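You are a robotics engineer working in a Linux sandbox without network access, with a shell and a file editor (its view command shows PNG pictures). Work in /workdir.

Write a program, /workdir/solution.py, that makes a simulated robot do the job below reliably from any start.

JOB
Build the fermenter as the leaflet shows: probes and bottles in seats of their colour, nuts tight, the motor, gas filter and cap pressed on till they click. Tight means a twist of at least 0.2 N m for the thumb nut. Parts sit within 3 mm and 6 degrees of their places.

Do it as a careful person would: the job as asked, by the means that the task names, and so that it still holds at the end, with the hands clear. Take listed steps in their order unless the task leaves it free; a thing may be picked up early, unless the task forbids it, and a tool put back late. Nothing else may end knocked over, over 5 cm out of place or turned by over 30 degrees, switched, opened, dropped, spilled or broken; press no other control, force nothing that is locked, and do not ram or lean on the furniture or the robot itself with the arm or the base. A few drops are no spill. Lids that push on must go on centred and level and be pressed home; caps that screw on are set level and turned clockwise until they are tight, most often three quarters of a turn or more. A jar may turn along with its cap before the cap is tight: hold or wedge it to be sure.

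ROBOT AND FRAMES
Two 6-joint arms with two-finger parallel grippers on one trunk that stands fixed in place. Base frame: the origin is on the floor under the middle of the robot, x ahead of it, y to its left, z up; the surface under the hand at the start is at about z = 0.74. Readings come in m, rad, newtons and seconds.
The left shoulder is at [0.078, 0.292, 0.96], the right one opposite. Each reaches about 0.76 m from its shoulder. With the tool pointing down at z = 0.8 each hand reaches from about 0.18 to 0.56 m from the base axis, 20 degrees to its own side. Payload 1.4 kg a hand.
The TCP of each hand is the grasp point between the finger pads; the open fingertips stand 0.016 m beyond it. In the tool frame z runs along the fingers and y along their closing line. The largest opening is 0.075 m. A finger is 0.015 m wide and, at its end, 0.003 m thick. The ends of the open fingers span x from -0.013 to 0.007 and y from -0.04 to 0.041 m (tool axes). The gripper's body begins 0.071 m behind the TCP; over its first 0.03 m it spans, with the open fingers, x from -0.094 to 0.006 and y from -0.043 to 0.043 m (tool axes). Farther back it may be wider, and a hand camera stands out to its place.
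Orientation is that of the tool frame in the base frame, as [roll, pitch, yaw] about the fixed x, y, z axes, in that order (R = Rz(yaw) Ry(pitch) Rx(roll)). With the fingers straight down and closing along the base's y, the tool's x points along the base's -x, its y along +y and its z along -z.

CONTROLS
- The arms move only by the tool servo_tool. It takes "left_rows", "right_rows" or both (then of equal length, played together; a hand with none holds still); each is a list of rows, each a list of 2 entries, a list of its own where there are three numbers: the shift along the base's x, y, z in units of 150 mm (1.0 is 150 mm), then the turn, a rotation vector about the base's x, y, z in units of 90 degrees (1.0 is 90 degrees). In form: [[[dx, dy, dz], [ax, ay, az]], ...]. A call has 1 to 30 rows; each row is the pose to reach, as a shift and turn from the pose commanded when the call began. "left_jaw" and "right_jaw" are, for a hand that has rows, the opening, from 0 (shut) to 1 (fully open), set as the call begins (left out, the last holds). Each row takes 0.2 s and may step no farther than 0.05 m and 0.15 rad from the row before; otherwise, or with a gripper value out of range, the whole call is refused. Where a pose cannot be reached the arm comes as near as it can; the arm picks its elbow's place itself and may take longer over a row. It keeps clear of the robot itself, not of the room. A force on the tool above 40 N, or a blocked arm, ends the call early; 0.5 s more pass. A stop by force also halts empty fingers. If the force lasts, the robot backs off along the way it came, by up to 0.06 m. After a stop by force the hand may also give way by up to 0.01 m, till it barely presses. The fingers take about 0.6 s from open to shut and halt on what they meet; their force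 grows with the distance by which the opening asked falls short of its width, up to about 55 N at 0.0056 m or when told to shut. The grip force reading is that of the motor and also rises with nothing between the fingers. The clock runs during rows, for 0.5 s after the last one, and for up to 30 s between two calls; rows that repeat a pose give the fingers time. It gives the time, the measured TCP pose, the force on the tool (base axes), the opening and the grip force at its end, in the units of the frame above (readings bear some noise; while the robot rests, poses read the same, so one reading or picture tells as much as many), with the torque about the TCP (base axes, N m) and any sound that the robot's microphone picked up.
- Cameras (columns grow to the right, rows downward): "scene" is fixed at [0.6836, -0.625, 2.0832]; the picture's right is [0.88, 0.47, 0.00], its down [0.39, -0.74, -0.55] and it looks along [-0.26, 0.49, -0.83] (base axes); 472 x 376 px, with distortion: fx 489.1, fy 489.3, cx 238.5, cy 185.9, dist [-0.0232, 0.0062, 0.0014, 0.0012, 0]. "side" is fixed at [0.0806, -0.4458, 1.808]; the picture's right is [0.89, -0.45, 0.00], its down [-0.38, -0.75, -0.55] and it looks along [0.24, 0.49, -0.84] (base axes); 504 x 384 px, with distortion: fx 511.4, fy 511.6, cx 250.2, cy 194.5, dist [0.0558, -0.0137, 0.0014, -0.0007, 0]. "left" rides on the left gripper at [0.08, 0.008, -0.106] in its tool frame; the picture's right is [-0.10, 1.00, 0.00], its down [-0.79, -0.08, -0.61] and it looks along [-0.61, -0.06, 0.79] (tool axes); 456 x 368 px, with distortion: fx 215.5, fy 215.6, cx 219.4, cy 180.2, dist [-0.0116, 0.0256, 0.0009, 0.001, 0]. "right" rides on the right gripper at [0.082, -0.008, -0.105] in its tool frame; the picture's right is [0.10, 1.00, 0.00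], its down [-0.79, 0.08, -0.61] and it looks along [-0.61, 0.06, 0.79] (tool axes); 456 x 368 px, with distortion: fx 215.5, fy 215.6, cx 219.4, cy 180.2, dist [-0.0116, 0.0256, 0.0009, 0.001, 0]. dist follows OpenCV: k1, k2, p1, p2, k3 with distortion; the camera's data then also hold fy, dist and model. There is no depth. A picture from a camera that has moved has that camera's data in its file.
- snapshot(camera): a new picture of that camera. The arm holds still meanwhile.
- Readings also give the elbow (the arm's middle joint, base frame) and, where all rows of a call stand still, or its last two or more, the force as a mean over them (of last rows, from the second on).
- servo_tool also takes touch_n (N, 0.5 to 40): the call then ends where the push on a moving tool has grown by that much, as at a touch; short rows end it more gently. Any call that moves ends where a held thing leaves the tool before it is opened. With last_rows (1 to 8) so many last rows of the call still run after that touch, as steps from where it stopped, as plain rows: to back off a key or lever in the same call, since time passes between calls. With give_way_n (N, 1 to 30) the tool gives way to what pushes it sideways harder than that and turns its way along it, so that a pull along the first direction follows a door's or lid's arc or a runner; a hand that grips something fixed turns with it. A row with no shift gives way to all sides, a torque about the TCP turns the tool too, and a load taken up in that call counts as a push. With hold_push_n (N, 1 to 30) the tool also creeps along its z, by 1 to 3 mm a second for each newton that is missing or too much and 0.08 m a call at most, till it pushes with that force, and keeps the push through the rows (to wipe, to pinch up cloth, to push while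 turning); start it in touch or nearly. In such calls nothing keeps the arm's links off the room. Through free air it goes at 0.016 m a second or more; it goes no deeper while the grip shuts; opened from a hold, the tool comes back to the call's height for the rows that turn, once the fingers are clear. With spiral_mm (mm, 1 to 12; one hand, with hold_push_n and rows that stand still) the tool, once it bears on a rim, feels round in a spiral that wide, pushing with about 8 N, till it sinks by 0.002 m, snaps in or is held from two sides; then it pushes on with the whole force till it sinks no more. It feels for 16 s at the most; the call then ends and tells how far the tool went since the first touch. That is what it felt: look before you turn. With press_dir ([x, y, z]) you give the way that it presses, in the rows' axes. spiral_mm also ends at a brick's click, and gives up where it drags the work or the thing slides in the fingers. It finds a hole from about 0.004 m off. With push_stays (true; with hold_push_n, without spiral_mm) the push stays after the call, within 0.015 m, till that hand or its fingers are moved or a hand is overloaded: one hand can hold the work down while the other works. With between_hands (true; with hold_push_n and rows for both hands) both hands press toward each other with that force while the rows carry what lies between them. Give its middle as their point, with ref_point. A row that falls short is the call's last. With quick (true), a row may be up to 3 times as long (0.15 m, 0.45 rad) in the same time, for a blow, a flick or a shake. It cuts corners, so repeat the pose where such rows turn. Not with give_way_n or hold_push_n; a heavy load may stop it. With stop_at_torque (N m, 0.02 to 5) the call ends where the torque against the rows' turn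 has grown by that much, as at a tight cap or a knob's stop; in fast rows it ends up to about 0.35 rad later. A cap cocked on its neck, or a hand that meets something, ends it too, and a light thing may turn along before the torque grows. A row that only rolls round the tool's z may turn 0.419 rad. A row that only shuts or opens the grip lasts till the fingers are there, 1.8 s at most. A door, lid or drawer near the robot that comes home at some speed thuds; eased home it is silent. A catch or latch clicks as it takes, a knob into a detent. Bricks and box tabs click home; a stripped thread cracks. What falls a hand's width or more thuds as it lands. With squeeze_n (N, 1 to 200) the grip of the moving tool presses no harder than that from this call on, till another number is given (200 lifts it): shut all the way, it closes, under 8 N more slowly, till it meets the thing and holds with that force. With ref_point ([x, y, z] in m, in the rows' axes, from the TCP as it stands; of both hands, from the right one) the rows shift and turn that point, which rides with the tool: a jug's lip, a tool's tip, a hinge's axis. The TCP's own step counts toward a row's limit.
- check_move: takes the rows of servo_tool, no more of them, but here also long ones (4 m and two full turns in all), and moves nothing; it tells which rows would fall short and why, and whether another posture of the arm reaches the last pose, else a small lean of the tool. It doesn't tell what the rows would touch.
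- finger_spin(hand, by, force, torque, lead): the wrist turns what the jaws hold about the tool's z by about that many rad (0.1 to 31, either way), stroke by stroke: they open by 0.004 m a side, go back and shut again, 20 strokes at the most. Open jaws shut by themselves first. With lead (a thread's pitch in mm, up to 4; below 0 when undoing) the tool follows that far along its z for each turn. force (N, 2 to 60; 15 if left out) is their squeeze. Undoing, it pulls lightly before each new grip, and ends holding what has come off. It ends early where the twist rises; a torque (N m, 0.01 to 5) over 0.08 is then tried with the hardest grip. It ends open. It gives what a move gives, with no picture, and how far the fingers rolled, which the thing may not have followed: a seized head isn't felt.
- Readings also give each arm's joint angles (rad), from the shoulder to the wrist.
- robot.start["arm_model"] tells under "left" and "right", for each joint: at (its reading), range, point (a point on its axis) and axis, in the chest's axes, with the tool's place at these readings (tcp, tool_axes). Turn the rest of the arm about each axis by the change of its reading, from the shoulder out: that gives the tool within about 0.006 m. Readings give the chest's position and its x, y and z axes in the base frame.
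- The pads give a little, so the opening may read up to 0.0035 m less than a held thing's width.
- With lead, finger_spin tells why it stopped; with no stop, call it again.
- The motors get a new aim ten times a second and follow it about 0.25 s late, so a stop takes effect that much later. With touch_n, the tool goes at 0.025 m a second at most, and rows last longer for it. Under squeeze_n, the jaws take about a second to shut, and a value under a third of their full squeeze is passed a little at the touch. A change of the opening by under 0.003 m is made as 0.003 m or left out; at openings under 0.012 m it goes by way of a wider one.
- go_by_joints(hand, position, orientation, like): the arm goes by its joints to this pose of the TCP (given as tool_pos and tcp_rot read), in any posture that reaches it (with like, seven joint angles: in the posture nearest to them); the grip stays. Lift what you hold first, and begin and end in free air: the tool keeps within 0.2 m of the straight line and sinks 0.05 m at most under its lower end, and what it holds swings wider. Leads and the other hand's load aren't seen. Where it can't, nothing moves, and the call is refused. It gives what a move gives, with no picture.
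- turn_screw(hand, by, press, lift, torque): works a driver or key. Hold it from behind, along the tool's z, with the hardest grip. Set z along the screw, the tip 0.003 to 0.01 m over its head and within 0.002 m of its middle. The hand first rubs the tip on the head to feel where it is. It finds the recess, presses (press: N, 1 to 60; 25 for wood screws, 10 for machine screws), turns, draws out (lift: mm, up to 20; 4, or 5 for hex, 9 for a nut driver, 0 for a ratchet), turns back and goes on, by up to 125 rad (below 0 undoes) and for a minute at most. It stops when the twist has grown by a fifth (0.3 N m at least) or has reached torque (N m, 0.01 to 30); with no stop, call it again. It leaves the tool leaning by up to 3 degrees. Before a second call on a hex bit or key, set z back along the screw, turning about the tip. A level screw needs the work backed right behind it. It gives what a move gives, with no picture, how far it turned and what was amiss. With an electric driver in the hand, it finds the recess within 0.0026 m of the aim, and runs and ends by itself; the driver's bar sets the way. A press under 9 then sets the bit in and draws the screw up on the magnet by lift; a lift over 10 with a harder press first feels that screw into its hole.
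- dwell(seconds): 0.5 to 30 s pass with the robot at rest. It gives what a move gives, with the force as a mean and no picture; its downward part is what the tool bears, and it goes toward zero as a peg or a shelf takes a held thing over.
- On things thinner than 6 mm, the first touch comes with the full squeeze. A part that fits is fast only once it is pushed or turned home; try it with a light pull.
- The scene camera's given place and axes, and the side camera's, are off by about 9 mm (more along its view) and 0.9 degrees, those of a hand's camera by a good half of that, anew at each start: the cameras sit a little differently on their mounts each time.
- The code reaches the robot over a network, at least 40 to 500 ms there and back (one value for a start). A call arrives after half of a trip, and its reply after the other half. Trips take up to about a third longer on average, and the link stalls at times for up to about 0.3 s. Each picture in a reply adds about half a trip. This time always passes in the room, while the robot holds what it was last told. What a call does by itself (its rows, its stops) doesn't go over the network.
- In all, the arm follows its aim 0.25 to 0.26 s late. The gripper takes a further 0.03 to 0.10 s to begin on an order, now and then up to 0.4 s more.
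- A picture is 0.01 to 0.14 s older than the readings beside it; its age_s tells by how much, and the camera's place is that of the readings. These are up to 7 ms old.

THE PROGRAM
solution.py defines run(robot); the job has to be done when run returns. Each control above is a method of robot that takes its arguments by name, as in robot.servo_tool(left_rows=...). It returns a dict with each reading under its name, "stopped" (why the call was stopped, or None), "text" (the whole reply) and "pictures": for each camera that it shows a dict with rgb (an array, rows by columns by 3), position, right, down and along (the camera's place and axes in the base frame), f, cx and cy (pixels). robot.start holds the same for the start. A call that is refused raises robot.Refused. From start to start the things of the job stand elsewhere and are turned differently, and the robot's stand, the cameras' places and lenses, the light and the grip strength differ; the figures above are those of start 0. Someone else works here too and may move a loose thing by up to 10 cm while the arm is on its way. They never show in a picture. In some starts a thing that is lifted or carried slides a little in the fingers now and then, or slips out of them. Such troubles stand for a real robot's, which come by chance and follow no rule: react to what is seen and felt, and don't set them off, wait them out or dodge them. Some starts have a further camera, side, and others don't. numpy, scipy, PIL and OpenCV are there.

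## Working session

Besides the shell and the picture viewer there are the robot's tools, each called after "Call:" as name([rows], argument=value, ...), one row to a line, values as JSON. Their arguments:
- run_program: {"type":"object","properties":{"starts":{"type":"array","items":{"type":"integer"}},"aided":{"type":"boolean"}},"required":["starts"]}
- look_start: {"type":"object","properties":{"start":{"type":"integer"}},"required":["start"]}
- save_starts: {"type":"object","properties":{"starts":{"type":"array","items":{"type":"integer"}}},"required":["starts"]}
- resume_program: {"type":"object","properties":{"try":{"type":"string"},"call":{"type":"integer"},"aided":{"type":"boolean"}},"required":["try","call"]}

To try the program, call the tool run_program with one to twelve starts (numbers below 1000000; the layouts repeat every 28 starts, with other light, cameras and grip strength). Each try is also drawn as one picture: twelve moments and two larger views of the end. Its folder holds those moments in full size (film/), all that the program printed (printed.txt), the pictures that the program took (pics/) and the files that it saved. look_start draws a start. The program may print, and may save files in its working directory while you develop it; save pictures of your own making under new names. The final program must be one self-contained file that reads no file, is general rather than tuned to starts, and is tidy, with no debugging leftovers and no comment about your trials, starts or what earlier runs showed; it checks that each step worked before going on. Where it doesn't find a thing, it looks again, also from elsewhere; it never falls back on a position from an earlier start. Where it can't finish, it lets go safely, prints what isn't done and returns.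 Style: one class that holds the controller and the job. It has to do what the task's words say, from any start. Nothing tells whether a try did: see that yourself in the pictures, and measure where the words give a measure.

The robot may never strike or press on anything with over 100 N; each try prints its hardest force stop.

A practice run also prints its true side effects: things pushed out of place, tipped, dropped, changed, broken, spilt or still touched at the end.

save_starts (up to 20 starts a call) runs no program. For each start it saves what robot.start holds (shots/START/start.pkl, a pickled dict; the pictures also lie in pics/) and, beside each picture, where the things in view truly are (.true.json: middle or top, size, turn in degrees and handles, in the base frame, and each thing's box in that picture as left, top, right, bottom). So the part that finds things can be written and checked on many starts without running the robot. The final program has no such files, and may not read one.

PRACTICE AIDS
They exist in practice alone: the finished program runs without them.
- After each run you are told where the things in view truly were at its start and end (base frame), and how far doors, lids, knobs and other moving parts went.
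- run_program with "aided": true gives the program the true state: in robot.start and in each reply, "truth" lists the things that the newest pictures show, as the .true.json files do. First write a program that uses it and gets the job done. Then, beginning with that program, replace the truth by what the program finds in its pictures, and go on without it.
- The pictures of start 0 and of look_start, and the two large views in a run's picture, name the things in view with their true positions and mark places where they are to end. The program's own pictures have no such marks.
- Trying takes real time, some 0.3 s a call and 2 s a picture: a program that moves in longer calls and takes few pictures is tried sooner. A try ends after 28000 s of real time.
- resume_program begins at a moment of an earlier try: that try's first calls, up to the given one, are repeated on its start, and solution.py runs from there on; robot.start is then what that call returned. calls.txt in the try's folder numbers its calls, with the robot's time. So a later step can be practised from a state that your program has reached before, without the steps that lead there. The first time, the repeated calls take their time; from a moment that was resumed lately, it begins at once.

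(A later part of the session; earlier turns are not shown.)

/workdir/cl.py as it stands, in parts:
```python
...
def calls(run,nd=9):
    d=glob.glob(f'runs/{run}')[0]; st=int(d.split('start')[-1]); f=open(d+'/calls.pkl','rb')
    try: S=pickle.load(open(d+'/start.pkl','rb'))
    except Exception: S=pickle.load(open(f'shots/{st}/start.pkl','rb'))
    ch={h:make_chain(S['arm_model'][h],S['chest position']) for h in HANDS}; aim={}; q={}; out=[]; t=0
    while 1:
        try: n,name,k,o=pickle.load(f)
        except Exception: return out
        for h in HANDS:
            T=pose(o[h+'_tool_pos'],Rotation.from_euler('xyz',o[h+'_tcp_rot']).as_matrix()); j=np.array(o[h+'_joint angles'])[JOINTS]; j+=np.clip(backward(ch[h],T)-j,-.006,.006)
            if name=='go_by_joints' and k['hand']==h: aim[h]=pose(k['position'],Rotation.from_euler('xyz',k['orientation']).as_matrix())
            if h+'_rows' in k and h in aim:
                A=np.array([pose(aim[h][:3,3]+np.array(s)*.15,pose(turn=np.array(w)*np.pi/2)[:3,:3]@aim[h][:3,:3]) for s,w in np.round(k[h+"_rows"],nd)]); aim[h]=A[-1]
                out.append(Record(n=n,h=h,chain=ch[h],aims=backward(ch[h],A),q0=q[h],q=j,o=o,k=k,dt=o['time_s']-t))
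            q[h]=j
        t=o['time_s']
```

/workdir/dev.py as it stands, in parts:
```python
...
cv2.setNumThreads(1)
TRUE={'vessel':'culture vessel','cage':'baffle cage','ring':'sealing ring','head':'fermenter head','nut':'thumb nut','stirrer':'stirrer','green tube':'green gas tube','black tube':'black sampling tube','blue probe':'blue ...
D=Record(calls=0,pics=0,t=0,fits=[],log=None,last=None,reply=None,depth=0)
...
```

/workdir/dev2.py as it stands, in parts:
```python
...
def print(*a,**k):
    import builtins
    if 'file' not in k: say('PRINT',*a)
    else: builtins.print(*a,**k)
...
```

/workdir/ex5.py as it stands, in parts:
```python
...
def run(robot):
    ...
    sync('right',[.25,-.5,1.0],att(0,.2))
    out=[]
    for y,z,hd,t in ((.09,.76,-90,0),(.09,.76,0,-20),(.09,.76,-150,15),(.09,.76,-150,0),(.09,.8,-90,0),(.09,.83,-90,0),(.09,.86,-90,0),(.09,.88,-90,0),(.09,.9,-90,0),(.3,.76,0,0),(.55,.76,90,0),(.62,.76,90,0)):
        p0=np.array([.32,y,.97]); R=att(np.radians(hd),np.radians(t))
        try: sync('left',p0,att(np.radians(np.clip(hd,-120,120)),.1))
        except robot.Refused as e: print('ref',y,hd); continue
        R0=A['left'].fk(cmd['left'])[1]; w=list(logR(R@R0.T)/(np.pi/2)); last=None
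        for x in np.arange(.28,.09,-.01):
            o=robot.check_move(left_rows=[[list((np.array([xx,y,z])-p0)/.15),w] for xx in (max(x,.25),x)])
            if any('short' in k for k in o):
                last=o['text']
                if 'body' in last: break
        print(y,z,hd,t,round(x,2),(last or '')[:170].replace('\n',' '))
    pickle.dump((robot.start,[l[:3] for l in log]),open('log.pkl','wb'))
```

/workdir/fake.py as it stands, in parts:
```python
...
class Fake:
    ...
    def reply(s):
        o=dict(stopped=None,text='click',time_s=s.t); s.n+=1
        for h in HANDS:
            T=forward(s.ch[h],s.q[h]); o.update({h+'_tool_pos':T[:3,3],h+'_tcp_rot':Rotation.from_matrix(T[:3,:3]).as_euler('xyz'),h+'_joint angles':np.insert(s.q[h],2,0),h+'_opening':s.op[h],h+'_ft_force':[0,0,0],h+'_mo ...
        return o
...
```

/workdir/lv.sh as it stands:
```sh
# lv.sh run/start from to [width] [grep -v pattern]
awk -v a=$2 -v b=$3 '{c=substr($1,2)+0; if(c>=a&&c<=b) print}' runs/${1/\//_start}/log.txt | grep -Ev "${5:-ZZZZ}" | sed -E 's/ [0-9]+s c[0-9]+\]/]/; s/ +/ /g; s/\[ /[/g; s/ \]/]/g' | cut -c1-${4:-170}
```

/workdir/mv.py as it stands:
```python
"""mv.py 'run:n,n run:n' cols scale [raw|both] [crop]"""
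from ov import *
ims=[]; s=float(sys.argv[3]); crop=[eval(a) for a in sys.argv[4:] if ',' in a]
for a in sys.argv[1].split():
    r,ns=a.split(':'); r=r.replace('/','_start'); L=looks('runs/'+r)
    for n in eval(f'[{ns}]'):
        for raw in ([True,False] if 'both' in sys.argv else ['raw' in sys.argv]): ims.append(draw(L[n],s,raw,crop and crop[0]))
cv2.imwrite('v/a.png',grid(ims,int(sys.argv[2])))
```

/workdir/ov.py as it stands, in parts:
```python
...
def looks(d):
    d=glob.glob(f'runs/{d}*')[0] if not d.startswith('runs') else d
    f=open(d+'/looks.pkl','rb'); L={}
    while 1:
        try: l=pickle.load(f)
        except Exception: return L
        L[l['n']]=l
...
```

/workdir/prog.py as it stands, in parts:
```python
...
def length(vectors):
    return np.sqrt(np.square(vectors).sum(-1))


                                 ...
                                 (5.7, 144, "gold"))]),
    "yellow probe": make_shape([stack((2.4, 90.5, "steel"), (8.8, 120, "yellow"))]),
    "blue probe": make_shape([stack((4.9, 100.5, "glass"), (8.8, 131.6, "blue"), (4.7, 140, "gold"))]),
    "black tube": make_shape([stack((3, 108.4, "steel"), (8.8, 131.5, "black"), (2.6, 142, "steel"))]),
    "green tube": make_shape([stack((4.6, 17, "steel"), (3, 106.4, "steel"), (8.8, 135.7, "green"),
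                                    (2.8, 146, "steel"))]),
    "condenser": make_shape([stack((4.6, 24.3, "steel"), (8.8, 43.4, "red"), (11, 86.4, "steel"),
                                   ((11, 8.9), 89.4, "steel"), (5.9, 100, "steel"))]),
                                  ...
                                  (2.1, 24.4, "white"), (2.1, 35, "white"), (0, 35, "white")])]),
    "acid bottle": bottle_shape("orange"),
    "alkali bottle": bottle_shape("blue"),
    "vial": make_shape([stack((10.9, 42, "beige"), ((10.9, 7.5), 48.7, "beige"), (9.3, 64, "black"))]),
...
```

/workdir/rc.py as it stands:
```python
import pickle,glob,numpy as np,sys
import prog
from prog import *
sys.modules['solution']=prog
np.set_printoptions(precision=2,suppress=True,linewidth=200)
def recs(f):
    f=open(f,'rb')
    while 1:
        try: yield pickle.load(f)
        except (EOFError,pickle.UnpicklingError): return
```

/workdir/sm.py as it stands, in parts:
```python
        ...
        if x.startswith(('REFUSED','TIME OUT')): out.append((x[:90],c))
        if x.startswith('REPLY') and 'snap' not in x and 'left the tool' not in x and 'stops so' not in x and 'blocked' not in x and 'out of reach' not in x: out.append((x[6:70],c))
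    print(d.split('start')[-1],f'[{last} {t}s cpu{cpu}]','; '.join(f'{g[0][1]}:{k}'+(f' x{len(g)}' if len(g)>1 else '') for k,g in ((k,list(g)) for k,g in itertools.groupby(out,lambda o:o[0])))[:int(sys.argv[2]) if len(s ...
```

View /workdir/v/a.png

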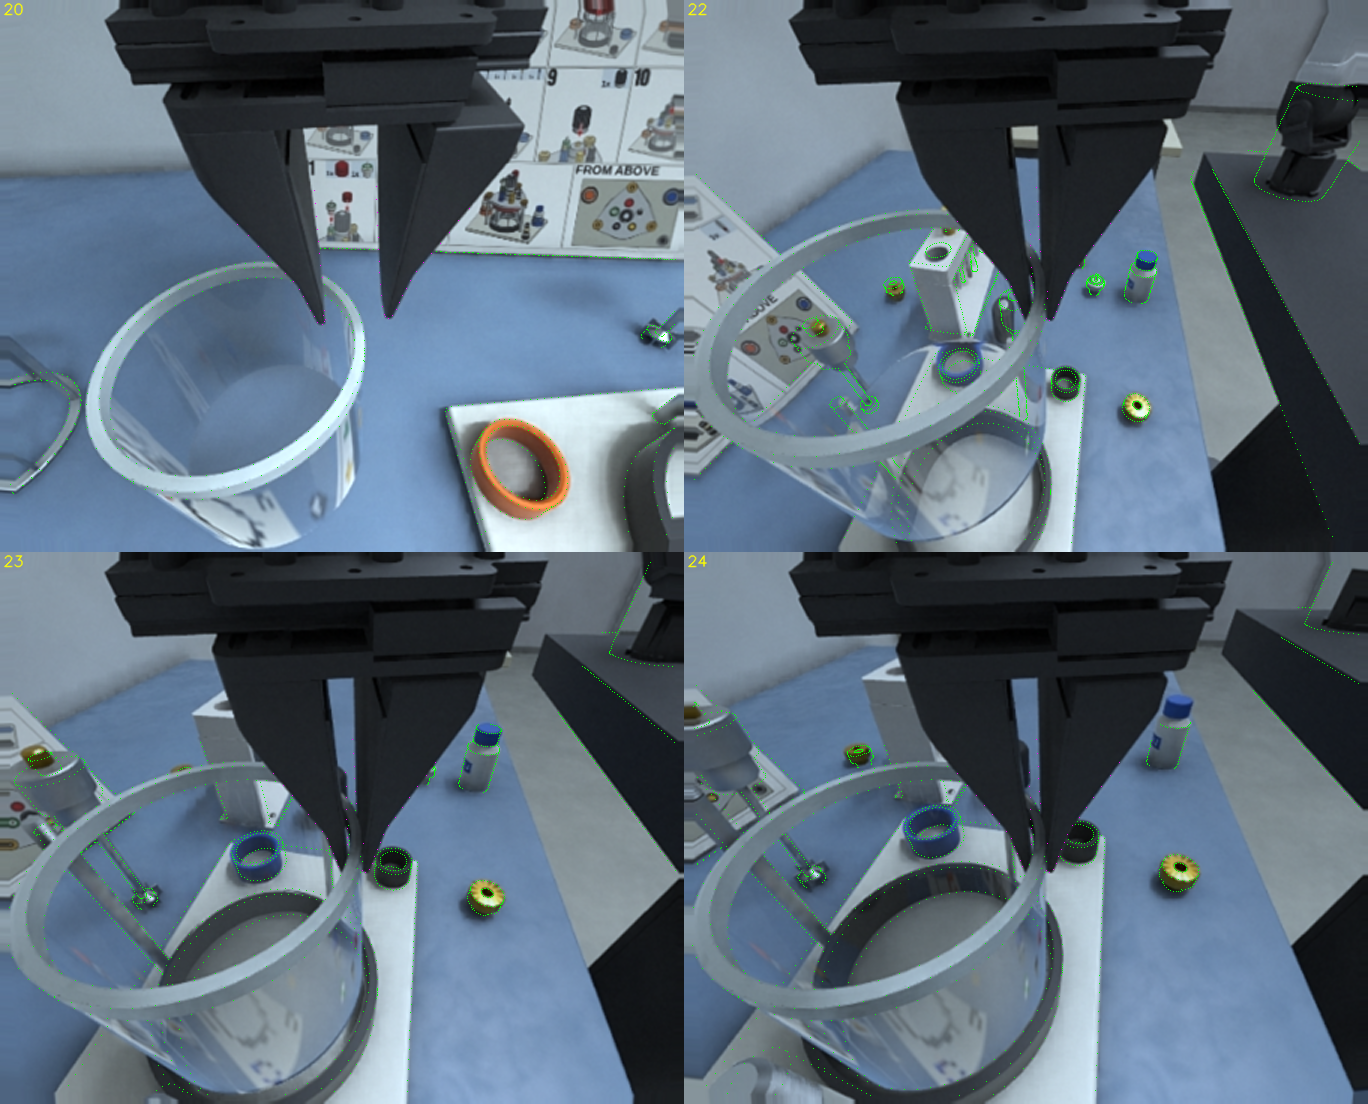

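```bash
cd /workdir && grep -n "STEP" runs/022_start7/log.txt; ./lv.sh 022/7 66 112 200 'steer|locate'
```

```text
79:[55 p23 146s c31] ==== STEP 0 vessel
110:[79 p29 192s c33] ==== STEP 1 cage
[66 p26] look l base:0.32/258/0.8 rack:0.53/85/0.7 vessel:0.67/101/0.3 nut:0.41/26/1.1 stirre:0.04/21/0.1 yellow:0.66/7/0.3 green :0.54/13/0.2 filter:0.31/31/0.2
[66 p26] hold moved [-0. -0. -0.][1.7 -0.2 -0.3] TRUE [1.2 -1.3 211.] z [158. 265.] tilt 1 yaw 147.0 est [2.5 0.3 214.5]
[67 p26] slide err [1.1 -0.4 0.5] op 4.9 F [1.2 -0.6 -3.7] M [-0.01, 0.22, 0.01]
[68 p26] dip in berth [-2.5 0.7 31.4] axis [19.7 -1.4] gates [26.7] want 6.4 dq [0. 16.5 3.2 -1.8 -0.4 0.5] op 4.9 F [-0.8 1.4 -4.2] M [0.03, 0.23, -0.02]
[70 p27] look l base:0.33/334/0.9 rack:0.64/41/0.7 vessel:0.73/100/0.3 nut:0.55/37/1.3 yellow:0.26/4/0.4 filter:0.55/36/0.9
[70 p27] hold moved [-0. -0. -0.][1.2 -0.1 -0.2] TRUE [3.2 -2.3 96.] z [43. 150.] tilt 1 yaw 147.0 est [2.6 0.1 98.6]
[71 p27] dip in berth [-3.2 1.8 19.8] axis [38.3 -8.5] gates [26.7] want 12.1 dq [0.5 32.8 2. -2.9 0.9 -0.6] op 4.9 F [-1.7 0. -3.7] M [0.0, 0.25, 0.01]
[72 p27] slide err [0.3 0.7 -1.6] op 4.7 F [2.3 -0.9 -3.9] M [-0.01, 0.22, 0.03]
[73 p28] look l base:0.41/342/1.1 rack:0.54/35/0.5 vessel:0.76/100/0.1 nut:0.56/39/1.2 filter:0.61/39/0.4
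[73 p28] hold moved [0. -0. 0.][-0.6 0.2 -0.] TRUE [1.2 -0.3 68.] z [15. 120.] tilt 0 yaw 146.0 est [0.5 0.1 69.4]
[74 p28] slide err [-0.2 0.1 2.1] op 4.7 F [-0.2 -0.1 -2.5] M [-0.1, 0.16, 0.02]
[76 p28] press (3.5,) False in berth [-0.5 0.1 1.5] axis [3.9 1.8] op 4.7 F [0.3 -0.2 1.4] M [-0.14, 0.08, 0.01]
[77 p28] jaws (0.0117,) op 11.8 F [0.6 0. 0.7] M [0.02, -0.02, 0.02] 0.0
[78 p28] slide err [0.4 -0.4 -0.8] op 11.8 F [2.4 -0.8 -0.3] M [0.0, 0.0, 0.0]
[79 p29] look l base:0.42/334/0.6 rack:0.66/46/0.7 vessel:0.73/114/1.4 nut:0.57/34/0.6 yellow:0.26/8/0.3 green :0.53/6/0.3 cap:0.70/6/0.1 filter:0.52/35/0.2
[79 p29] LET GO vessel True in berth [0.5 -0.2 2.6] axis [0.7 3.7] TRUE [1.2 -0.3 67.] z [15. 120.] tilt 0 yaw 146.0 est [0.5 -0.1 69.4]
[79 p29] ==== STEP 1 cage
[79 p29] plan cage left cost 5.8 [675.7 618.6 833.1] tilt 55 hd 30 0.0235 home
[80 p29] cross l [675.7 618.6 863.7] tilt 55 hd 30 err [-4.1 -0.3 -7.1]
[81 p30] look l cage:0.46/93/3.4
[82 p30] slide err [-2.4 2.5 -1.3] op 23.8 F [-1.2 -0.6 0.3] M [-0.04, 0.02, 0.03]
[85 p30] jaws (0,) op 6.1 F [0.7 0.2 0.8] M [0.0, 0.06, -0.02] 32.7
[86 p30] slide err [0.3 0.1 -0.4] op 5.3 F [0.1 0.5 -1.2] M [0.05, 0.02, 0.0]
[87 p31] look l cage:0.05/115/5.0
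[87 p31] hold moved [0. 0. 0.][0. -0. 0.] TRUE [246.3 440.7 59.] z [-1. 119.] tilt 22 yaw 137.0 est [223.5 450.4 72.9]
[90 p31] cross l [407.3 172.5 968.8] tilt 55 hd -30 err [-0.8 4.7 -1.2]
[91 p32] look l base:0.49/39/1.0 rack:0.76/95/0.4 vessel:0.60/42/0.4 cage:0.15/95/2.1 stirre:0.51/63/0.5 yellow:0.45/29/0.0 green :0.32/29/0.0 blue p:0.43/33/0.1
[91 p32] hold moved [0. 0. 0.][0. -0. 0.] TRUE [-31.8 -79.3 167.] z [106. 229.] tilt 89 yaw 146.0 est [-1.5 5.7 177.5]
[92 p32] dip in berth [-5.1 -0.2 111.1] axis [7.5 11.9] gates [100.] want 7.0 dq [-4. 9.9 -2.1 -9.7 -0.8 -0.9] op 2.3 F [-3.5 1.5 1.6] M [0.05, 0.09, 0.0]
[96 p33] look l base:0.54/32/0.6 rack:0.76/96/0.3 vessel:0.78/42/0.3 cage:0.15/73/7.1 stirre:0.42/61/0.4 yellow:0.47/30/0.2 green :0.38/30/0.2 blue p:0.28/33/0.3
[96 p33] hold moved [0. 0. 0.][0. -0. 0.] TRUE [-32.8 -85.3 168.] z [106. 229.] tilt 89 yaw 143.0 est [-0.3 -2.2 177.]
[97 p33] dip in berth [5.9 7.3 110.9] axis [-16.5 2.9] gates [100.] want 18.5 dq [2. 28.3 -9.8 -30.8 1.4 0.4] op 2.3 F [-4. 1.4 5.] M [0.1, 0.11, 0.02]
[98 p33] dip in berth [6.9 10.1 111.7] axis [-19.3 -5.6] gates [100.] want 5.9 dq [1.2 3.7 1. -13.7 -0.2 0.2] op 2.3 F [-4.4 1.7 2.5] M [0.14, 0.09, 0.0]
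[107 p34] look l base:0.54/27/1.1 rack:0.76/97/0.5 vessel:0.72/38/0.0 cage:0.12/100/3.0 stirre:0.47/62/0.2 yellow:0.47/31/0.2 green :0.36/30/0.1 blue p:0.22/34/0.1
[107 p34] hold moved [0. 0. 0.][0. -0. 0.] TRUE [-26.7 -84.3 168.] z [106. 231.] tilt 89 yaw 146.0 est [6.8 -2.2 178.2]
```

```bash
cd /workdir && python mv.py "022/7:30,31,32 022/2:30,31,32" 3 1; grep -h -A12 "plan cage" runs/022_start*/log.txt runs/019_start*/log.txt | grep -E "plan cage|hold moved" | sed -E 's/ [0-9]+s c[0-9]+\]/]/; s/ +/ /g; s/\[ /[/g; s/ \]/]/g; s/hold moved.*\] tilt/  T/; s/ yaw.*//' | tr '\n' ' ' | sed 's/\[[0-9]* p[0-9]*\] plan/\nplan/g; s/\[[0-9]* p[0-9]*\]//g'
```

```text
plan cage left cost 0.0 [484.7 454.5 836.7] tilt 10 hd 15 0.0235 home    T 0    T 1 
plan cage left cost 4.8 [683.5 464.4 834.1] tilt 45 hd 15 0.0235 home    T 0    T 2 
plan cage left cost 0.1 [404.4 636.3 837.1] tilt 10 hd 90 0.0235 home    T 0    T 2 
plan cage left cost 1.0 [614.7 343.7 836.4] tilt 25 hd 0 0.0235 home    T 0    T 1 
plan cage left cost 1.0 [557.5 498.3 835.9] tilt 20 hd 60 0.0235 home    T 0 
plan cage left cost 3.3 [625.6 504.4 834.9] tilt 35 hd 45 0.0235 home    T 179 
plan cage left cost 0.2 [414.8 642.6 836.9] tilt 10 hd 105 0.0235 home    T 7    T 2 
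plan cage left cost 5.8 [675.7 618.6 833.1] tilt 55 hd 30 0.0235 home    T 22    T 89 
plan cage left cost 0.7 held None home    T 85    T 84 
plan cage left cost 0.0 [451.7 569.4 836.7] tilt 10 hd 15 0.0235 home    T 6    T 21 
plan cage left cost 0.1 [507.2 523.8 837.1] tilt 5 hd 90 0.0235 home    T 1    T 1 
plan cage left cost 1.8 [497.4 668.6 835.7] tilt 30 hd 45 0.0235 home    T 1    T 1 
plan cage left cost 0.1 [455.6 587.1 837.4] tilt 5 hd 105 0.0235 home    T 0    T 0 
plan cage left cost 0.2 [509.9 487.6 836.2] tilt 15 hd 15 0.0235 home    T 0 
plan cage left cost 7.2 held None [252.1 -37.2 740.]    T 1 
plan cage right cost 0.2 [282.5 -71.4 837.2] tilt 14 hd 46 0.0235 home    T 0    T 1 
plan cage left cost 0.7 [425.4 694.4 836.3] tilt 20 hd 75 0.0235 home    T 12    T 1 
plan cage left cost 1.9 [620.7 485.6 835.3] tilt 30 hd 0 0.0235 home    T 1 
plan cage left cost 7.0 held None [419.9 325. 740.]    T 1 
plan cage left cost 0.0 [406.8 372.1 837.4] tilt 10 hd 10 0.0235 home    T 6    T 1 
plan cage left cost 0.0 [483.3 458.6 836.9] tilt 10 hd 15 0.0235 home    T 0    T 1 
plan cage left cost 0.4 [496.3 585.4 837.5] tilt 0 hd -75 0.0235 home 
plan cage left cost 0.4 [495.2 586.2 837.] tilt 0 hd -75 0.0235 home    T 7    T 2 
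plan cage left cost 2.4 [640.6 446.2 834.9] tilt 35 hd 15 0.0235 home    T 1    T 2 
plan cage left cost 0.1 [503.2 461.6 836.9] tilt 10 hd 15 0.0235 home    T 6    T 2 
plan cage left cost 0.0 [412.1 507.8 836.9] tilt 10 hd 30 0.0235 home    T 0    T 0 
plan cage left cost 0.0 [451.9 567.6 836.9] tilt 10 hd 15 0.0235 home    T 4    T 1 
plan cage left cost 0.1 [523. 492.7 837.] tilt 5 hd -45 0.0235 home    T 1    T 1 
```

View /workdir/v/a.png

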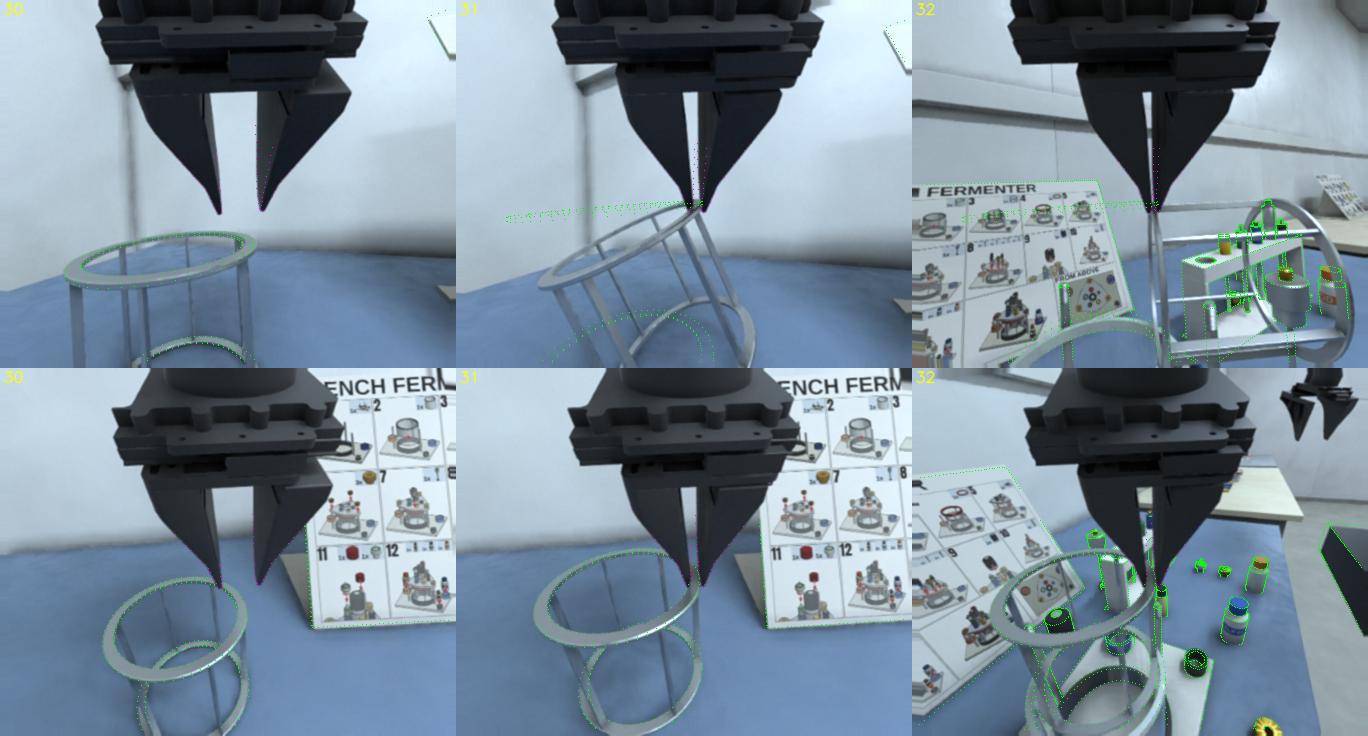

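```bash
cd /workdir && cat > sl.py <<'E'
from rc import *
import re
TRUE={'vessel':'culture vessel','cage':'baffle cage','ring':'sealing ring','head':'fermenter head','nut':'thumb nut','stirrer':'stirrer','green tube':'green gas tube','black tube':'black sampling tube','blue probe':'blue acidity probe','yellow probe':'yellow temperature probe','motor':'stirrer motor','condenser':'red condenser','filter':'gas filter','acid bottle':'acid bottle','alkali bottle':'alkali bottle','vial':'inoculum vial'}
for d in sorted(sum((glob.glob(f'runs/{r}_*') for r in sys.argv[1:]),[])):
    try: C=list(recs(d+'/calls.pkl')); L=list(recs(d+'/looks.pkl'))
    except Exception: continue
    for i,(n,f,k,o) in enumerate(C):
        if 'left the tool' in str(o.get('stopped')):
            a='left' if 'left_rows' in k else 'right'; j=max(j for j in range(i+1) if C[j][2].get(a+'_jaw')==0)
            name=[l for l in open(d+'/log.txt') if (' plan ' in l or 'DROP' in l) and int(l[1:].split()[0])<n][-1]; name=next(x for x in list(TRUE)+['cap'] if x in name)
            P=np.array(o[a+'_tool_pos']); P0=np.array(C[j][3][a+'_tool_pos']); after=''
            for l in L:
                T=[t for t in l['truth'] or [] if t['name']==TRUE.get(name)]
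                if l['call']>n and T:
                    t=min(T,key=lambda t:length(P-t['centre'])); after=f"-> d {((t['centre']-P)[:2]*1e3).round()} z {t['centre'][2]*1e3-740:.0f} tilt {t['tilt']}"; break
            print(d[5:].replace('_start','/'),n,name,f"calls+{i-j} t+{o['time_s']-C[j][3]['time_s']:.1f} lift {(P-P0)[2]*1e3:.0f} op {C[j][3][a+'_opening']*1e3:.1f} F {C[j][3][a+'_finger_force']} tilt {np.degrees(np.arccos(-Rotation.from_euler('xyz',o[a+'_tcp_rot']).as_matrix()[2,2])):.0f}",after)
E
python sl.py 014 015 016 017 018 019 022
```

```text
Traceback (most recent call last):
  File "/workdir/sl.py", line 10, in <module>
    name=[l for l in open(d+'/log.txt') if (' plan ' in l or 'DROP' in l) and int(l[1:].split()[0])<n][-1]; name=next(x for x in list(TRUE)+['cap'] if x in name)
                                                                                                                 ~~~~^^^^^^^^^^^^^^^^^^^^^^^^^^^^^^^^^^^^^^^^^^^^
StopIteration
```

```bash
cd /workdir && sed -i "s/if x in name)/if x in name or x=='cap')/" sl.py && python sl.py 015 016 017 018 019 022
```

```text
015/3 61 cap calls+2 t+4.7 lift 188 op 5.6 F 32.4 tilt 13 
019/11 879 alkali bottle calls+2 t+8.1 lift 46 op 34.3 F 33.5 tilt 44 -> d [ 7. 47.] z 35 tilt 100
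019/12 54 vessel calls+1 t+1.6 lift 53 op 5.5 F 32.4 tilt 13 -> d [ 30. -32.] z 52 tilt 0
019/16 86 cage calls+1 t+2.3 lift 35 op 4.2 F 36.1 tilt 3 -> d [43.  6.] z 44 tilt 0
019/3 780 acid bottle calls+2 t+6.9 lift 282 op 34.8 F 32.8 tilt 41 -> d [ 78. 103.] z 18 tilt 90
019/4 91 ring calls+1 t+1.7 lift 29 op 9.0 F 36.1 tilt 2 -> d [-22. -44.] z 8 tilt 0
019/9 204 nut calls+1 t+1.8 lift 30 op 26.7 F 34.1 tilt 31 -> d [-34. -29.] z 9 tilt 180
022/17 186 nut calls+2 t+5.6 lift 203 op 27.1 F 33.5 tilt 38 -> d [ -29. -125.] z 9 tilt 180
022/18 140 head calls+1 t+1.7 lift 28 op 37.5 F 39.7 tilt 5 -> d [-10.  -5.] z 15 tilt 0
022/2 68 vessel calls+5 t+16.3 lift 48 op 5.8 F 50.8 tilt 19 -> d [39. 26.] z 67 tilt 0
022/21 84 cage calls+2 t+4.3 lift 183 op 4.5 F 52.6 tilt 30 -> d [116.  -8.] z 44 tilt 180
022/21 257 nut calls+2 t+4.1 lift 168 op 26.5 F 36.6 tilt 27 -> d [158. -25.] z 9 tilt 180
022/7 377 cage calls+278 t+383.8 lift 117 op 6.1 F 32.7 tilt 54 -> d [-71. -78.] z 53 tilt 13
022/9 50 vessel calls+1 t+2.1 lift 36 op 4.1 F 35.3 tilt 12 -> d [-2. 46.] z 52 tilt 0
```

```bash
cd /workdir && grep "STEP 9" runs/022_start8/log.txt; ./lv.sh 022/8 604 650 175 'locate' | sed -E 's/look (.) .*(green :[^ ]*).*/look \1 \2/; s/M \[.*\]//'; grep "STEP 11" runs/022_start15/log.txt; ./lv.sh 022/15 552 585 175 'locate' | sed -E 's/look (.) .*(blue p:[^ ]*).*/look \1 \2/; s/M \[.*\]//'
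```

```text
[514 p90 1006s c62] ==== STEP 9 green tube
[604 p97] look r green :0.57/72/4.6
[604 p97] hold moved [1.5 -0.1 0.3][-10.5 -148.1 4.2] TRUE [21.2 50.6 209.] z [135. 282.] tilt 16 yaw -40.0 est [17.6 43.9 209.7]
[610 p97] steer [10.1 18.8] -> [0.4 0.] 6
[611 p97] dip in berth [0.5 -1.6 97.] axis [-32. -63.9] gates [106.4] want -4.4 dq [0.3 -1.4 -4.8 3.2 0.6 -0.5] op 16.6 F [0.8 1.5 -1.4] 
[612 p97] slide err [9.5 11. 8.5] op 16.6 F [0.5 -0.1 -0.6] 
[614 p97] press (3.5,) False in berth [16.3 21.8 6.5] axis [-38.9 -66.8] op 16.6 F [0.3 0.6 -1.1] 
[615 p97] slide err [-24.7 -36.9 -86.2] op 16.6 F [1.7 5.1 3.2] 
[622 p97] steer [-30.7 -42.9] -> [0.3 -0.] 7
[623 p97] dip in berth [-3.8 -3.5 102.3] axis [-36.5 -61.7] gates [106.4] want -72.4 dq [-1.7 -142.8 -24.4 15.1 1.1 -0.4] op 16.6 F [2.2 3.2 1.7] 
[624 p97] slide err [0. -1.1 -0.1] op 16.6 F [-1.7 -2.9 -1.8] 
[626 p97] press (3.5,) False in berth [-4.1 -6.7 -6.1] axis [13.1 14.6] op 16.6 F [-0.2 0.9 -0.1] 
[627 p97] jaws (0.0236,) op 23.4 F [0.2 -0.5 0.1]  0.0
[628 p97] slide err [-1.2 -0.6 1.] op 23.4 F [0.8 1.1 0.5] 
[629 p98] look r green :0.10/22/1.4
[629 p98] LET GO green tube False in berth [-4.1 -6.7 -6.1] axis [13.1 14.6] TRUE [-26.7 89.7 23.] z [10. 35.] tilt 88 yaw -108.0 est [7.9 28.9 106.1]
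[631 p98] cross r [280.5 -3.2 1002.5] tilt 43 hd 77 err [-1.9 -1.1 -0.4]
[632 p99] look r base:0.57/101/0.4 cage:0.05/20/0.1 ring:0.72/22/0.0 head:0.77/121/0.1 nut:0.69/19/0.0 nut:0.58/16/0.0 nut:0.66/31/0.1 stirre:0.64/23/0.2 yellow:0.66/22/0.1 gr
[632 p99] INSPECTED green tube False False
[633 p99] cross r [220. -560. 1040.] tilt 17 hd -57 err [-1.3 1.1 -0.2]
[634 p99] cross l [256.2 258.1 985.] tilt 48 hd -72 err [-0.2 1.4 0.5]
[635 p100] look l green :0.07/28/0.4
[635 p100] INSPECTED green tube False True
[636 p100] cross l [220. 560. 1040.] tilt 17 hd 57 err [1.7 0.5 -0.5]
[637 p100] cross r [255. -0.4 995.8] tilt 46 hd 75 err [1.6 -2.1 -1.]
[638 p101] look r base:0.62/129/0.2 cage:0.10/26/0.0 ring:0.78/22/0.2 head:0.74/115/0.0 nut:0.63/18/0.0 nut:0.62/15/0.0 nut:0.65/28/0.1 stirre:0.65/25/0.1 yellow:0.63/24/0.1 g
[638 p101] INSPECTED green tube False False
[638 p101] plan green tube left cost 5.1 [339.5 129.2 909.6] tilt 11 hd 75 0.03560000000000001 home
[639 p101] cross r [220. -560. 1040.] tilt 17 hd -57 err [-0.6 0.5 0.1]
[640 p101] cross l [339.5 129.2 959.6] tilt 11 hd 75 err [0.5 1.8 -0.8]
[641 p102] look l green :0.58/28/1.4
[642 p102] slide err [0.7 0.2 1.2] op 36.0 F [-0.5 -0.2 -0.8] 
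[642 p102] steer [0.7 0.2] -> [0.7 0.2] 0
[643 p102] jaws (0,) op 0.0 F [-0.6 0.1 0.6]  0.0
[643 p102] PRINT green tube: the fingers missed it
[644 p102] jaws (0.005,) op 6.1 F [-0.3 -0.7 1.2]  0.0
[646 p103] look l green :0.56/23/0.1
[646 p103] RECOVERED True TRUE [-26.7 89.7 23.] z [10. 35.] tilt 88 yaw -108.0 est [7.6 26.5 108.1]
[646 p103] plan green tube left cost 6.0 [340. 131.7 910.2] tilt 16 hd -105 0.03560000000000001 home
[648 p103] cross l [340. 131.7 960.3] tilt 16 hd -105 err [0.6 3.6 0.5]
[649 p104] look l base:0.55/117/0.2 rack:0.92/80/0.3 cage:0.10/20/0.2 ring:0.83/10/0.2 head:0.77/160/0.1 nut:0.77/35/0.1 nut:0.51/46/0.1 nut:0.65/19/0.2 stirre:0.64/34/0.3 yel
[649 p104] PRINT green tube: it is not where it was
[650 p104] jaws (0.040999999999999995,) op 41.0 F [-0.6 -0.2 -0.5]  0.0
[522 p92 1016s c59] ==== STEP 11 blue probe
[552 p97] look r blue p:0.04/58/0.1
[552 p97] hold moved [-0. -0. 0.][0. 0. -0.] TRUE [-13.7 -4.3 229.] z [165. 294.] tilt 34 yaw 63.0 est [-27.8 22.6 217.8]
[560 p97] steer [1. -1.3] -> [-1.9 0.8] 8
[561 p97] dip in berth [-4.1 -1.4 92.8] axis [32.4 36.] gates [100.5] want 10.5 dq [1.7 26.5 5.1 -1.3 0.3 4.7] op 16.8 F [-2.9 -1.7 -1.4] 
[562 p97] slide err [-6.9 -0.7 3.1] op 16.8 F [-1. -1.2 1.1] 
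[564 p97] press (3.5,) False in berth [-9.2 -5.5 -0.6] axis [22.4 18.5] op 16.8 F [0.1 -0.1 0.3] 
[565 p97] jaws (0.023799999999999998,) op 23.8 F [0. 0.2 0.7]  0.1
[566 p97] slide err [0.1 0.8 -0.3] op 23.8 F [0.6 0.7 -0.1] 
[567 p98] look r blue p:0.25/35/4.3
[567 p98] LET GO blue probe False in berth [-9.2 -5.5 -0.6] axis [22.4 18.5] TRUE [-9.7 -27.3 152.] z [126. 179.] tilt 79 yaw 39.0 est [-37. 17.6 114.8]
[569 p98] cross r [202.6 -119.8 1007.] tilt 48 hd 68 err [1.2 -0.8 1.1]
[570 p99] look r base:0.57/89/0.1 cage:0.14/17/0.5 ring:0.73/25/0.4 head:0.65/74/0.2 nut:0.67/17/0.1 nut:0.65/9/0.1 nut:0.67/26/0.2 stirre:0.52/27/1.5 yellow:0.48/24/0.4 green
[570 p99] INSPECTED blue probe False True
[571 p99] cross r [220. -560. 1040.] tilt 17 hd -57 err [2.1 -2.4 0.4]
[573 p99] cross l [294.7 119.6 1000.] tilt 35 hd -122 err [0.9 0.5 -1.]
[574 p100] look l base:0.68/102/0.4 rack:0.85/69/0.4 cage:0.13/18/1.9 ring:0.79/15/0.1 head:0.71/118/0.2 nut:0.73/26/0.1 nut:0.73/30/0.1 nut:0.54/10/0.0 stirre:0.70/27/0.7 yel
[574 p100] INSPECTED blue probe False True
[576 p100] cross l [220. 560. 1040.] tilt 17 hd 57 err [1.2 -1.9 -0.3]
[577 p100] cross r [202.5 -118.6 1008.6] tilt 47 hd 52 err [-0.5 -1.9 0.7]
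[578 p101] look r base:0.62/123/1.0 rack:0.60/10/0.6 cage:0.11/25/1.0 ring:0.62/24/0.3 head:0.59/76/0.2 nut:0.53/12/0.1 nut:0.69/23/0.0 stirre:0.45/26/0.7 yellow:0.55/22/0.3 g
[578 p101] INSPECTED blue probe False True
[578 p101] SEARCH blue probe
[579 p101] cross r [243.7 94.5 1005.2] tilt 11 hd -18 err [-0.1 -0.6 3.]
[580 p102] look r base:0.62/252/0.6 rack:0.82/45/0.2 cage:0.13/17/0.7 ring:0.51/14/0.2 head:0.66/82/0.2 nut:0.77/18/0.1 nut:0.64/26/0.1 nut:0.76/25/0.1 stirre:0.57/6/0.4 yello
[581 p102] cross r [255. -145.5 988.9] tilt 26 hd 49 err [0.7 0.7 -0.4]
[582 p103] look r base:0.69/293/0.5 rack:0.89/98/0.1 cage:0.08/19/0.1 ring:0.60/19/0.0 head:0.51/76/0.1 nut:0.66/14/0.1 nut:0.15/5/0.0 nut:0.71/22/0.1 stirre:0.55/25/0.2 yello
[583 p103] cross r [233.6 28.6 1052.3] tilt 13 hd -6 err [1.6 -1.2 -0.1]
[584 p104] look r base:0.67/235/0.4 rack:0.88/108/0.2 cage:0.15/16/0.5 ring:0.49/14/0.2 head:0.54/99/0.1 nut:0.73/17/0.1 nut:0.67/23/0.1 nut:0.77/25/0.1 stirre:0.68/16/0.0 yel
[585 p104] cross r [388.7 -88.5 986.7] tilt 11 hd 124 err [0.2 3. -1.5]
```

```bash
cd /workdir && ./lv.sh 022/8 514 603 175 'locate|steer' | sed -E 's/look (.) .*(head:[^ ]*).*(green :[^ ]*).*/look \1 \2 \3/; s/M \[.*\]//; s/dq \[[^]]*\]//; s/gates \[[^]]*\]//' | tail -n +4 | head -32;  echo; ./lv.sh 022/15 522 551 175 'locate' | sed -E 's/look (.) .*(blue p:[^ ]*).*/look \1 \2/; s/M \[.*\]//; s/dq \[[^]]*\]//; s/gates \[[^]]*\]//' | tail -n +4
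```

```text
[514 p90] plan green tube right cost 8.8 [427.3 -193.8 888.2] tilt 35 hd 15 0.03560000000000001 home
[516 p90] cross r [427.3 -193.8 938.2] tilt 35 hd 15 err [-2.1 0.2 -3.]
[517 p91] look r base:0.76/101/0.4 rack:0.90/148/0.3 green :0.73/57/0.4 black :0.63/34/0.5 blue p:0.79/58/0.3 conden:0.72/62/0.2
[518 p91] slide err [-0.3 1. 0.5] op 35.6 F [0.1 0.6 -0.8] 
[520 p91] jaws (0,) op 16.6 F [0.6 0. 0.]  37.5
[521 p91] slide err [-14.4 -3.9 -35.9] op 16.6 F [0.6 0.1 -15.] 
[522 p91] slide err [-0.4 -0.7 -2.4] op 16.6 F [-1.4 -0.7 -0.6] 
[523 p91] slide err [-15.7 -4.9 -36.4] op 16.6 F [0.3 -0.5 -16.] 
[524 p91] slide err [-1.1 0.8 -2.] op 16.6 F [-0.8 0.1 -0.1] 
[525 p91] slide err [-16.7 -4.1 -36.3] op 16.6 F [-0.9 0. -15.2] 
[526 p91] slide err [-1.1 -0.8 -2.1] op 16.6 F [-1.3 0. -0.8] 
[527 p91] slide err [-16.8 -5.6 -36.5] op 16.6 F [0. -0.3 -16.1] 
[528 p91] slide err [0.1 0.2 -1.9] op 16.6 F [0.3 -0.3 -0.8] 
[529 p91] slide err [-14.6 -4.2 -36.2] op 16.6 F [0.9 0.7 -15.5] 
[530 p92] look r head:0.48/5/0.1 green :0.29/64/0.8
[530 p92] hold moved [0. 0. -0.][0. -0. 0.] TRUE [92.2 -295.4 153.] z [80. 227.] tilt 11 yaw -86.0 est [76.3 -300.7 167.4]
[532 p92] cross r [340.1 131.9 1033.2] tilt 35 hd 60 err [3. -1. -0.5]
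[533 p93] look r head:0.94/35/0.7 green :0.39/77/1.3
[533 p93] hold moved [0.4 0.2 0.4][11.4 -19. -7.9] TRUE [23.2 48.6 221.] z [148. 294.] tilt 17 yaw -41.0 est [16. 34.9 231.8]
[534 p93] dip in berth [5.9 0.9 113.2] axis [-17.7 -1.1]  want 8.0  op 16.6 F [1. -0.7 0.3] 
[536 p94] look r head:0.93/46/0.6 green :0.41/73/0.2
[536 p94] hold moved [0.2 0. 0.3][0.1 -1.6 -0.1] TRUE [18.2 47.6 213.] z [140. 286.] tilt 15 yaw -40.0 est [11.3 34.3 224.5]
[538 p94] dip in berth [-0.1 -0.5 100.2] axis [10. 16.3]  want 12.2  op 16.6 F [-0.5 1. 0.5] 
[539 p94] slide err [7.6 12.9 15.2] op 16.6 F [0.4 1.6 3.3] 
[541 p94] press (3.5,) False in berth [13.3 22.1 16.1] axis [-40.3 -63.] op 16.6 F [1.6 1.4 0.3] 
[542 p94] slide err [-1.2 -0. -1.2] op 16.6 F [0.4 1.2 0.8] 
[543 p94] dip in berth [-2.6 -2.7 112.1] axis [8.5 13.]  want 4.8  op 16.6 F [-0.9 -1.4 -0.5] 
[545 p95] look r head:0.93/42/0.4 green :0.41/75/0.2
[545 p95] hold moved [0.1 -0. 0.2][-0.5 -2. 0.3] TRUE [19.2 49.6 214.] z [141. 287.] tilt 15 yaw -41.0 est [12.7 36. 225.]
[554 p95] dip in berth [-0.4 -0.4 99.] axis [17.2 22.3]  want 13.0  op 16.6 F [-0.7 -2.9 -0.9] 
[555 p95] slide err [8.3 12.8 15.2] op 16.6 F [0.8 1.3 3.5] 
[557 p95] press (3.5,) False in berth [13.6 21.2 16.] axis [-37.6 -59.6] op 16.6 F [-1. 0. 1.1] 

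[522 p92] plan blue probe right cost 7.0 [432.9 -334.3 890.2] tilt 31 hd -60 0.03560000000000001 home
[524 p92] cross r [432.9 -334.3 938.3] tilt 31 hd -60 err [1. 2.6 -3.3]
[525 p93] look r blue p:0.71/50/0.7
[526 p93] slide err [-0.8 -0.5 -0.3] op 35.8 F [-0.2 -1. -1.] 
[526 p93] steer [-0.8 -0.5] -> [-0.8 -0.5] 0
[527 p93] jaws (0,) op 16.6 F [0.3 -0.4 0.6]  37.3
[528 p93] slide err [0.1 -0. 0.8] op 16.6 F [0.2 0.1 -0.9] 
[529 p94] look r blue p:0.64/77/1.0
[529 p94] hold moved [0.5 0.1 -0.2][11.1 -12.3 -6.4] TRUE [99.2 -338.4 203.] z [133. 273.] tilt 0 yaw -90.0 est [100. -340. 203.]
[531 p94] cross r [306.9 19.3 1028.8] tilt 29 hd 120 err [3.1 1.8 -2.9]
[532 p95] look r blue p:0.61/55/2.2
[532 p95] hold moved [-0.5 0.3 0.4][3.6 144.6 0.1] TRUE [-26.7 21.7 226.] z [156. 297.] tilt 2 yaw 90.0 est [-23.3 17.1 226.9]
[533 p95] dip in berth [10.7 -14.3 103.5] axis [-61.9 142.8]  want 6.8  op 16.6 F [-1.8 -1.8 -1.2] 
[535 p95] steer [10.3 -14.7] -> [0.8 0.8] 2
[536 p96] look r blue p:0.56/60/0.4
[536 p96] hold moved [0. -0.1 -0.5][-1.5 0.3 1.1] TRUE [-32.8 34.7 221.] z [151. 291.] tilt 2 yaw 91.0 est [-29.5 29.7 221.7]
[542 p96] steer [0.9 0.5] -> [0.1 0.4] 6
[543 p96] dip in berth [0.3 0.5 96.1] axis [-12.2 109.3]  want 13.3  op 16.6 F [-1. -0.5 0.4] 
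[544 p96] slide err [-27.3 38.3 76.6] op 17.0 F [-5.5 0.1 19.2] 
[546 p96] press (3.5,) False in berth [-43.2 74.9 87.7] axis [99.6 -277.] op 16.8 F [-0.5 0.1 1.8] 
[547 p96] slide err [-2.3 1.6 1.4] op 16.8 F [1.5 0.5 0.9] 
[548 p96] dip in berth [-3.5 0.7 103.3] axis [17.8 14.6]  want 7.4  op 16.8 F [-1.8 -1.5 -1.3] 
[551 p96] steer [-3.9 0.4] -> [0.7 -0.4] 3
```

```bash
cd /workdir && python mv.py "022/15:94,95,96 022/8:93" 8 2.6 both 235,280,66,190; grep -h -A9 "plan green tube" runs/022_start*/log.txt runs/019_start*/log.txt runs/018_start*/log.txt | grep -A1 "jaws (0" | grep slide | sed -E 's/.*err//; s/M .*//; s/ +/ /g' | tr '\n' ';'
```

```text
 [ 1.5 0.5 -6.1] op 16.6 F [ 1.6 0. -0.8] ; [ 0.2 -0.1 1.1] op 16.8 F [-2.2 1.8 -3.5] ; [ 0.9 1. -2.2] op 16.8 F [ 0.1 0. -0.8] ; [1.6 1. 2.3] op 16.8 F [-0.7 -0.1 -0.4] ; [ 2.5 1.3 -1.4] op 16.8 F [-0.5 -0.1 -1.3] ; [0.7 0.4 3.3] op 16.6 F [0.5 0. 0.6] ; [-14.4 -3.9 -35.9] op 16.6 F [ 0.6 0.1 -15. ] ; [0.7 0.7 3. ] op 16.7 F [-0.1 0.3 -0.5] ; [-0.3 -0.2 -0.1] op 16.7 F [-1.2 1.2 -0.7] ; [ 1.1 -0.9 2.1] op 16.8 F [-2.2 4.6 -2.2] ; [ 2.7 0.2 -0.4] op 16.7 F [2.9 1.2 1.4] ; [-1.1 0.4 1.8] op 16.8 F [-0.4 1. -1.2] ; [0.9 0.7 2.3] op 16.6 F [-0.1 0.7 -0.4] ; [-0.6 0.3 2.1] op 16.6 F [-1. -0.6 -1.4] ; [ 2.3 0.6 -1.9] op 16.6 F [ 0.2 -0.4 -0.4] ; [2.2 1.3 5.5] op 16.6 F [-1. 0. -0.5] ; [ 4.9 -0.8 -26.6] op 16.8 F [ 0.3 -0.5 -0.9] ; [ 0.1 0.4 -3.4] op 16.8 F [-2. -0.1 -1.7] ;
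```

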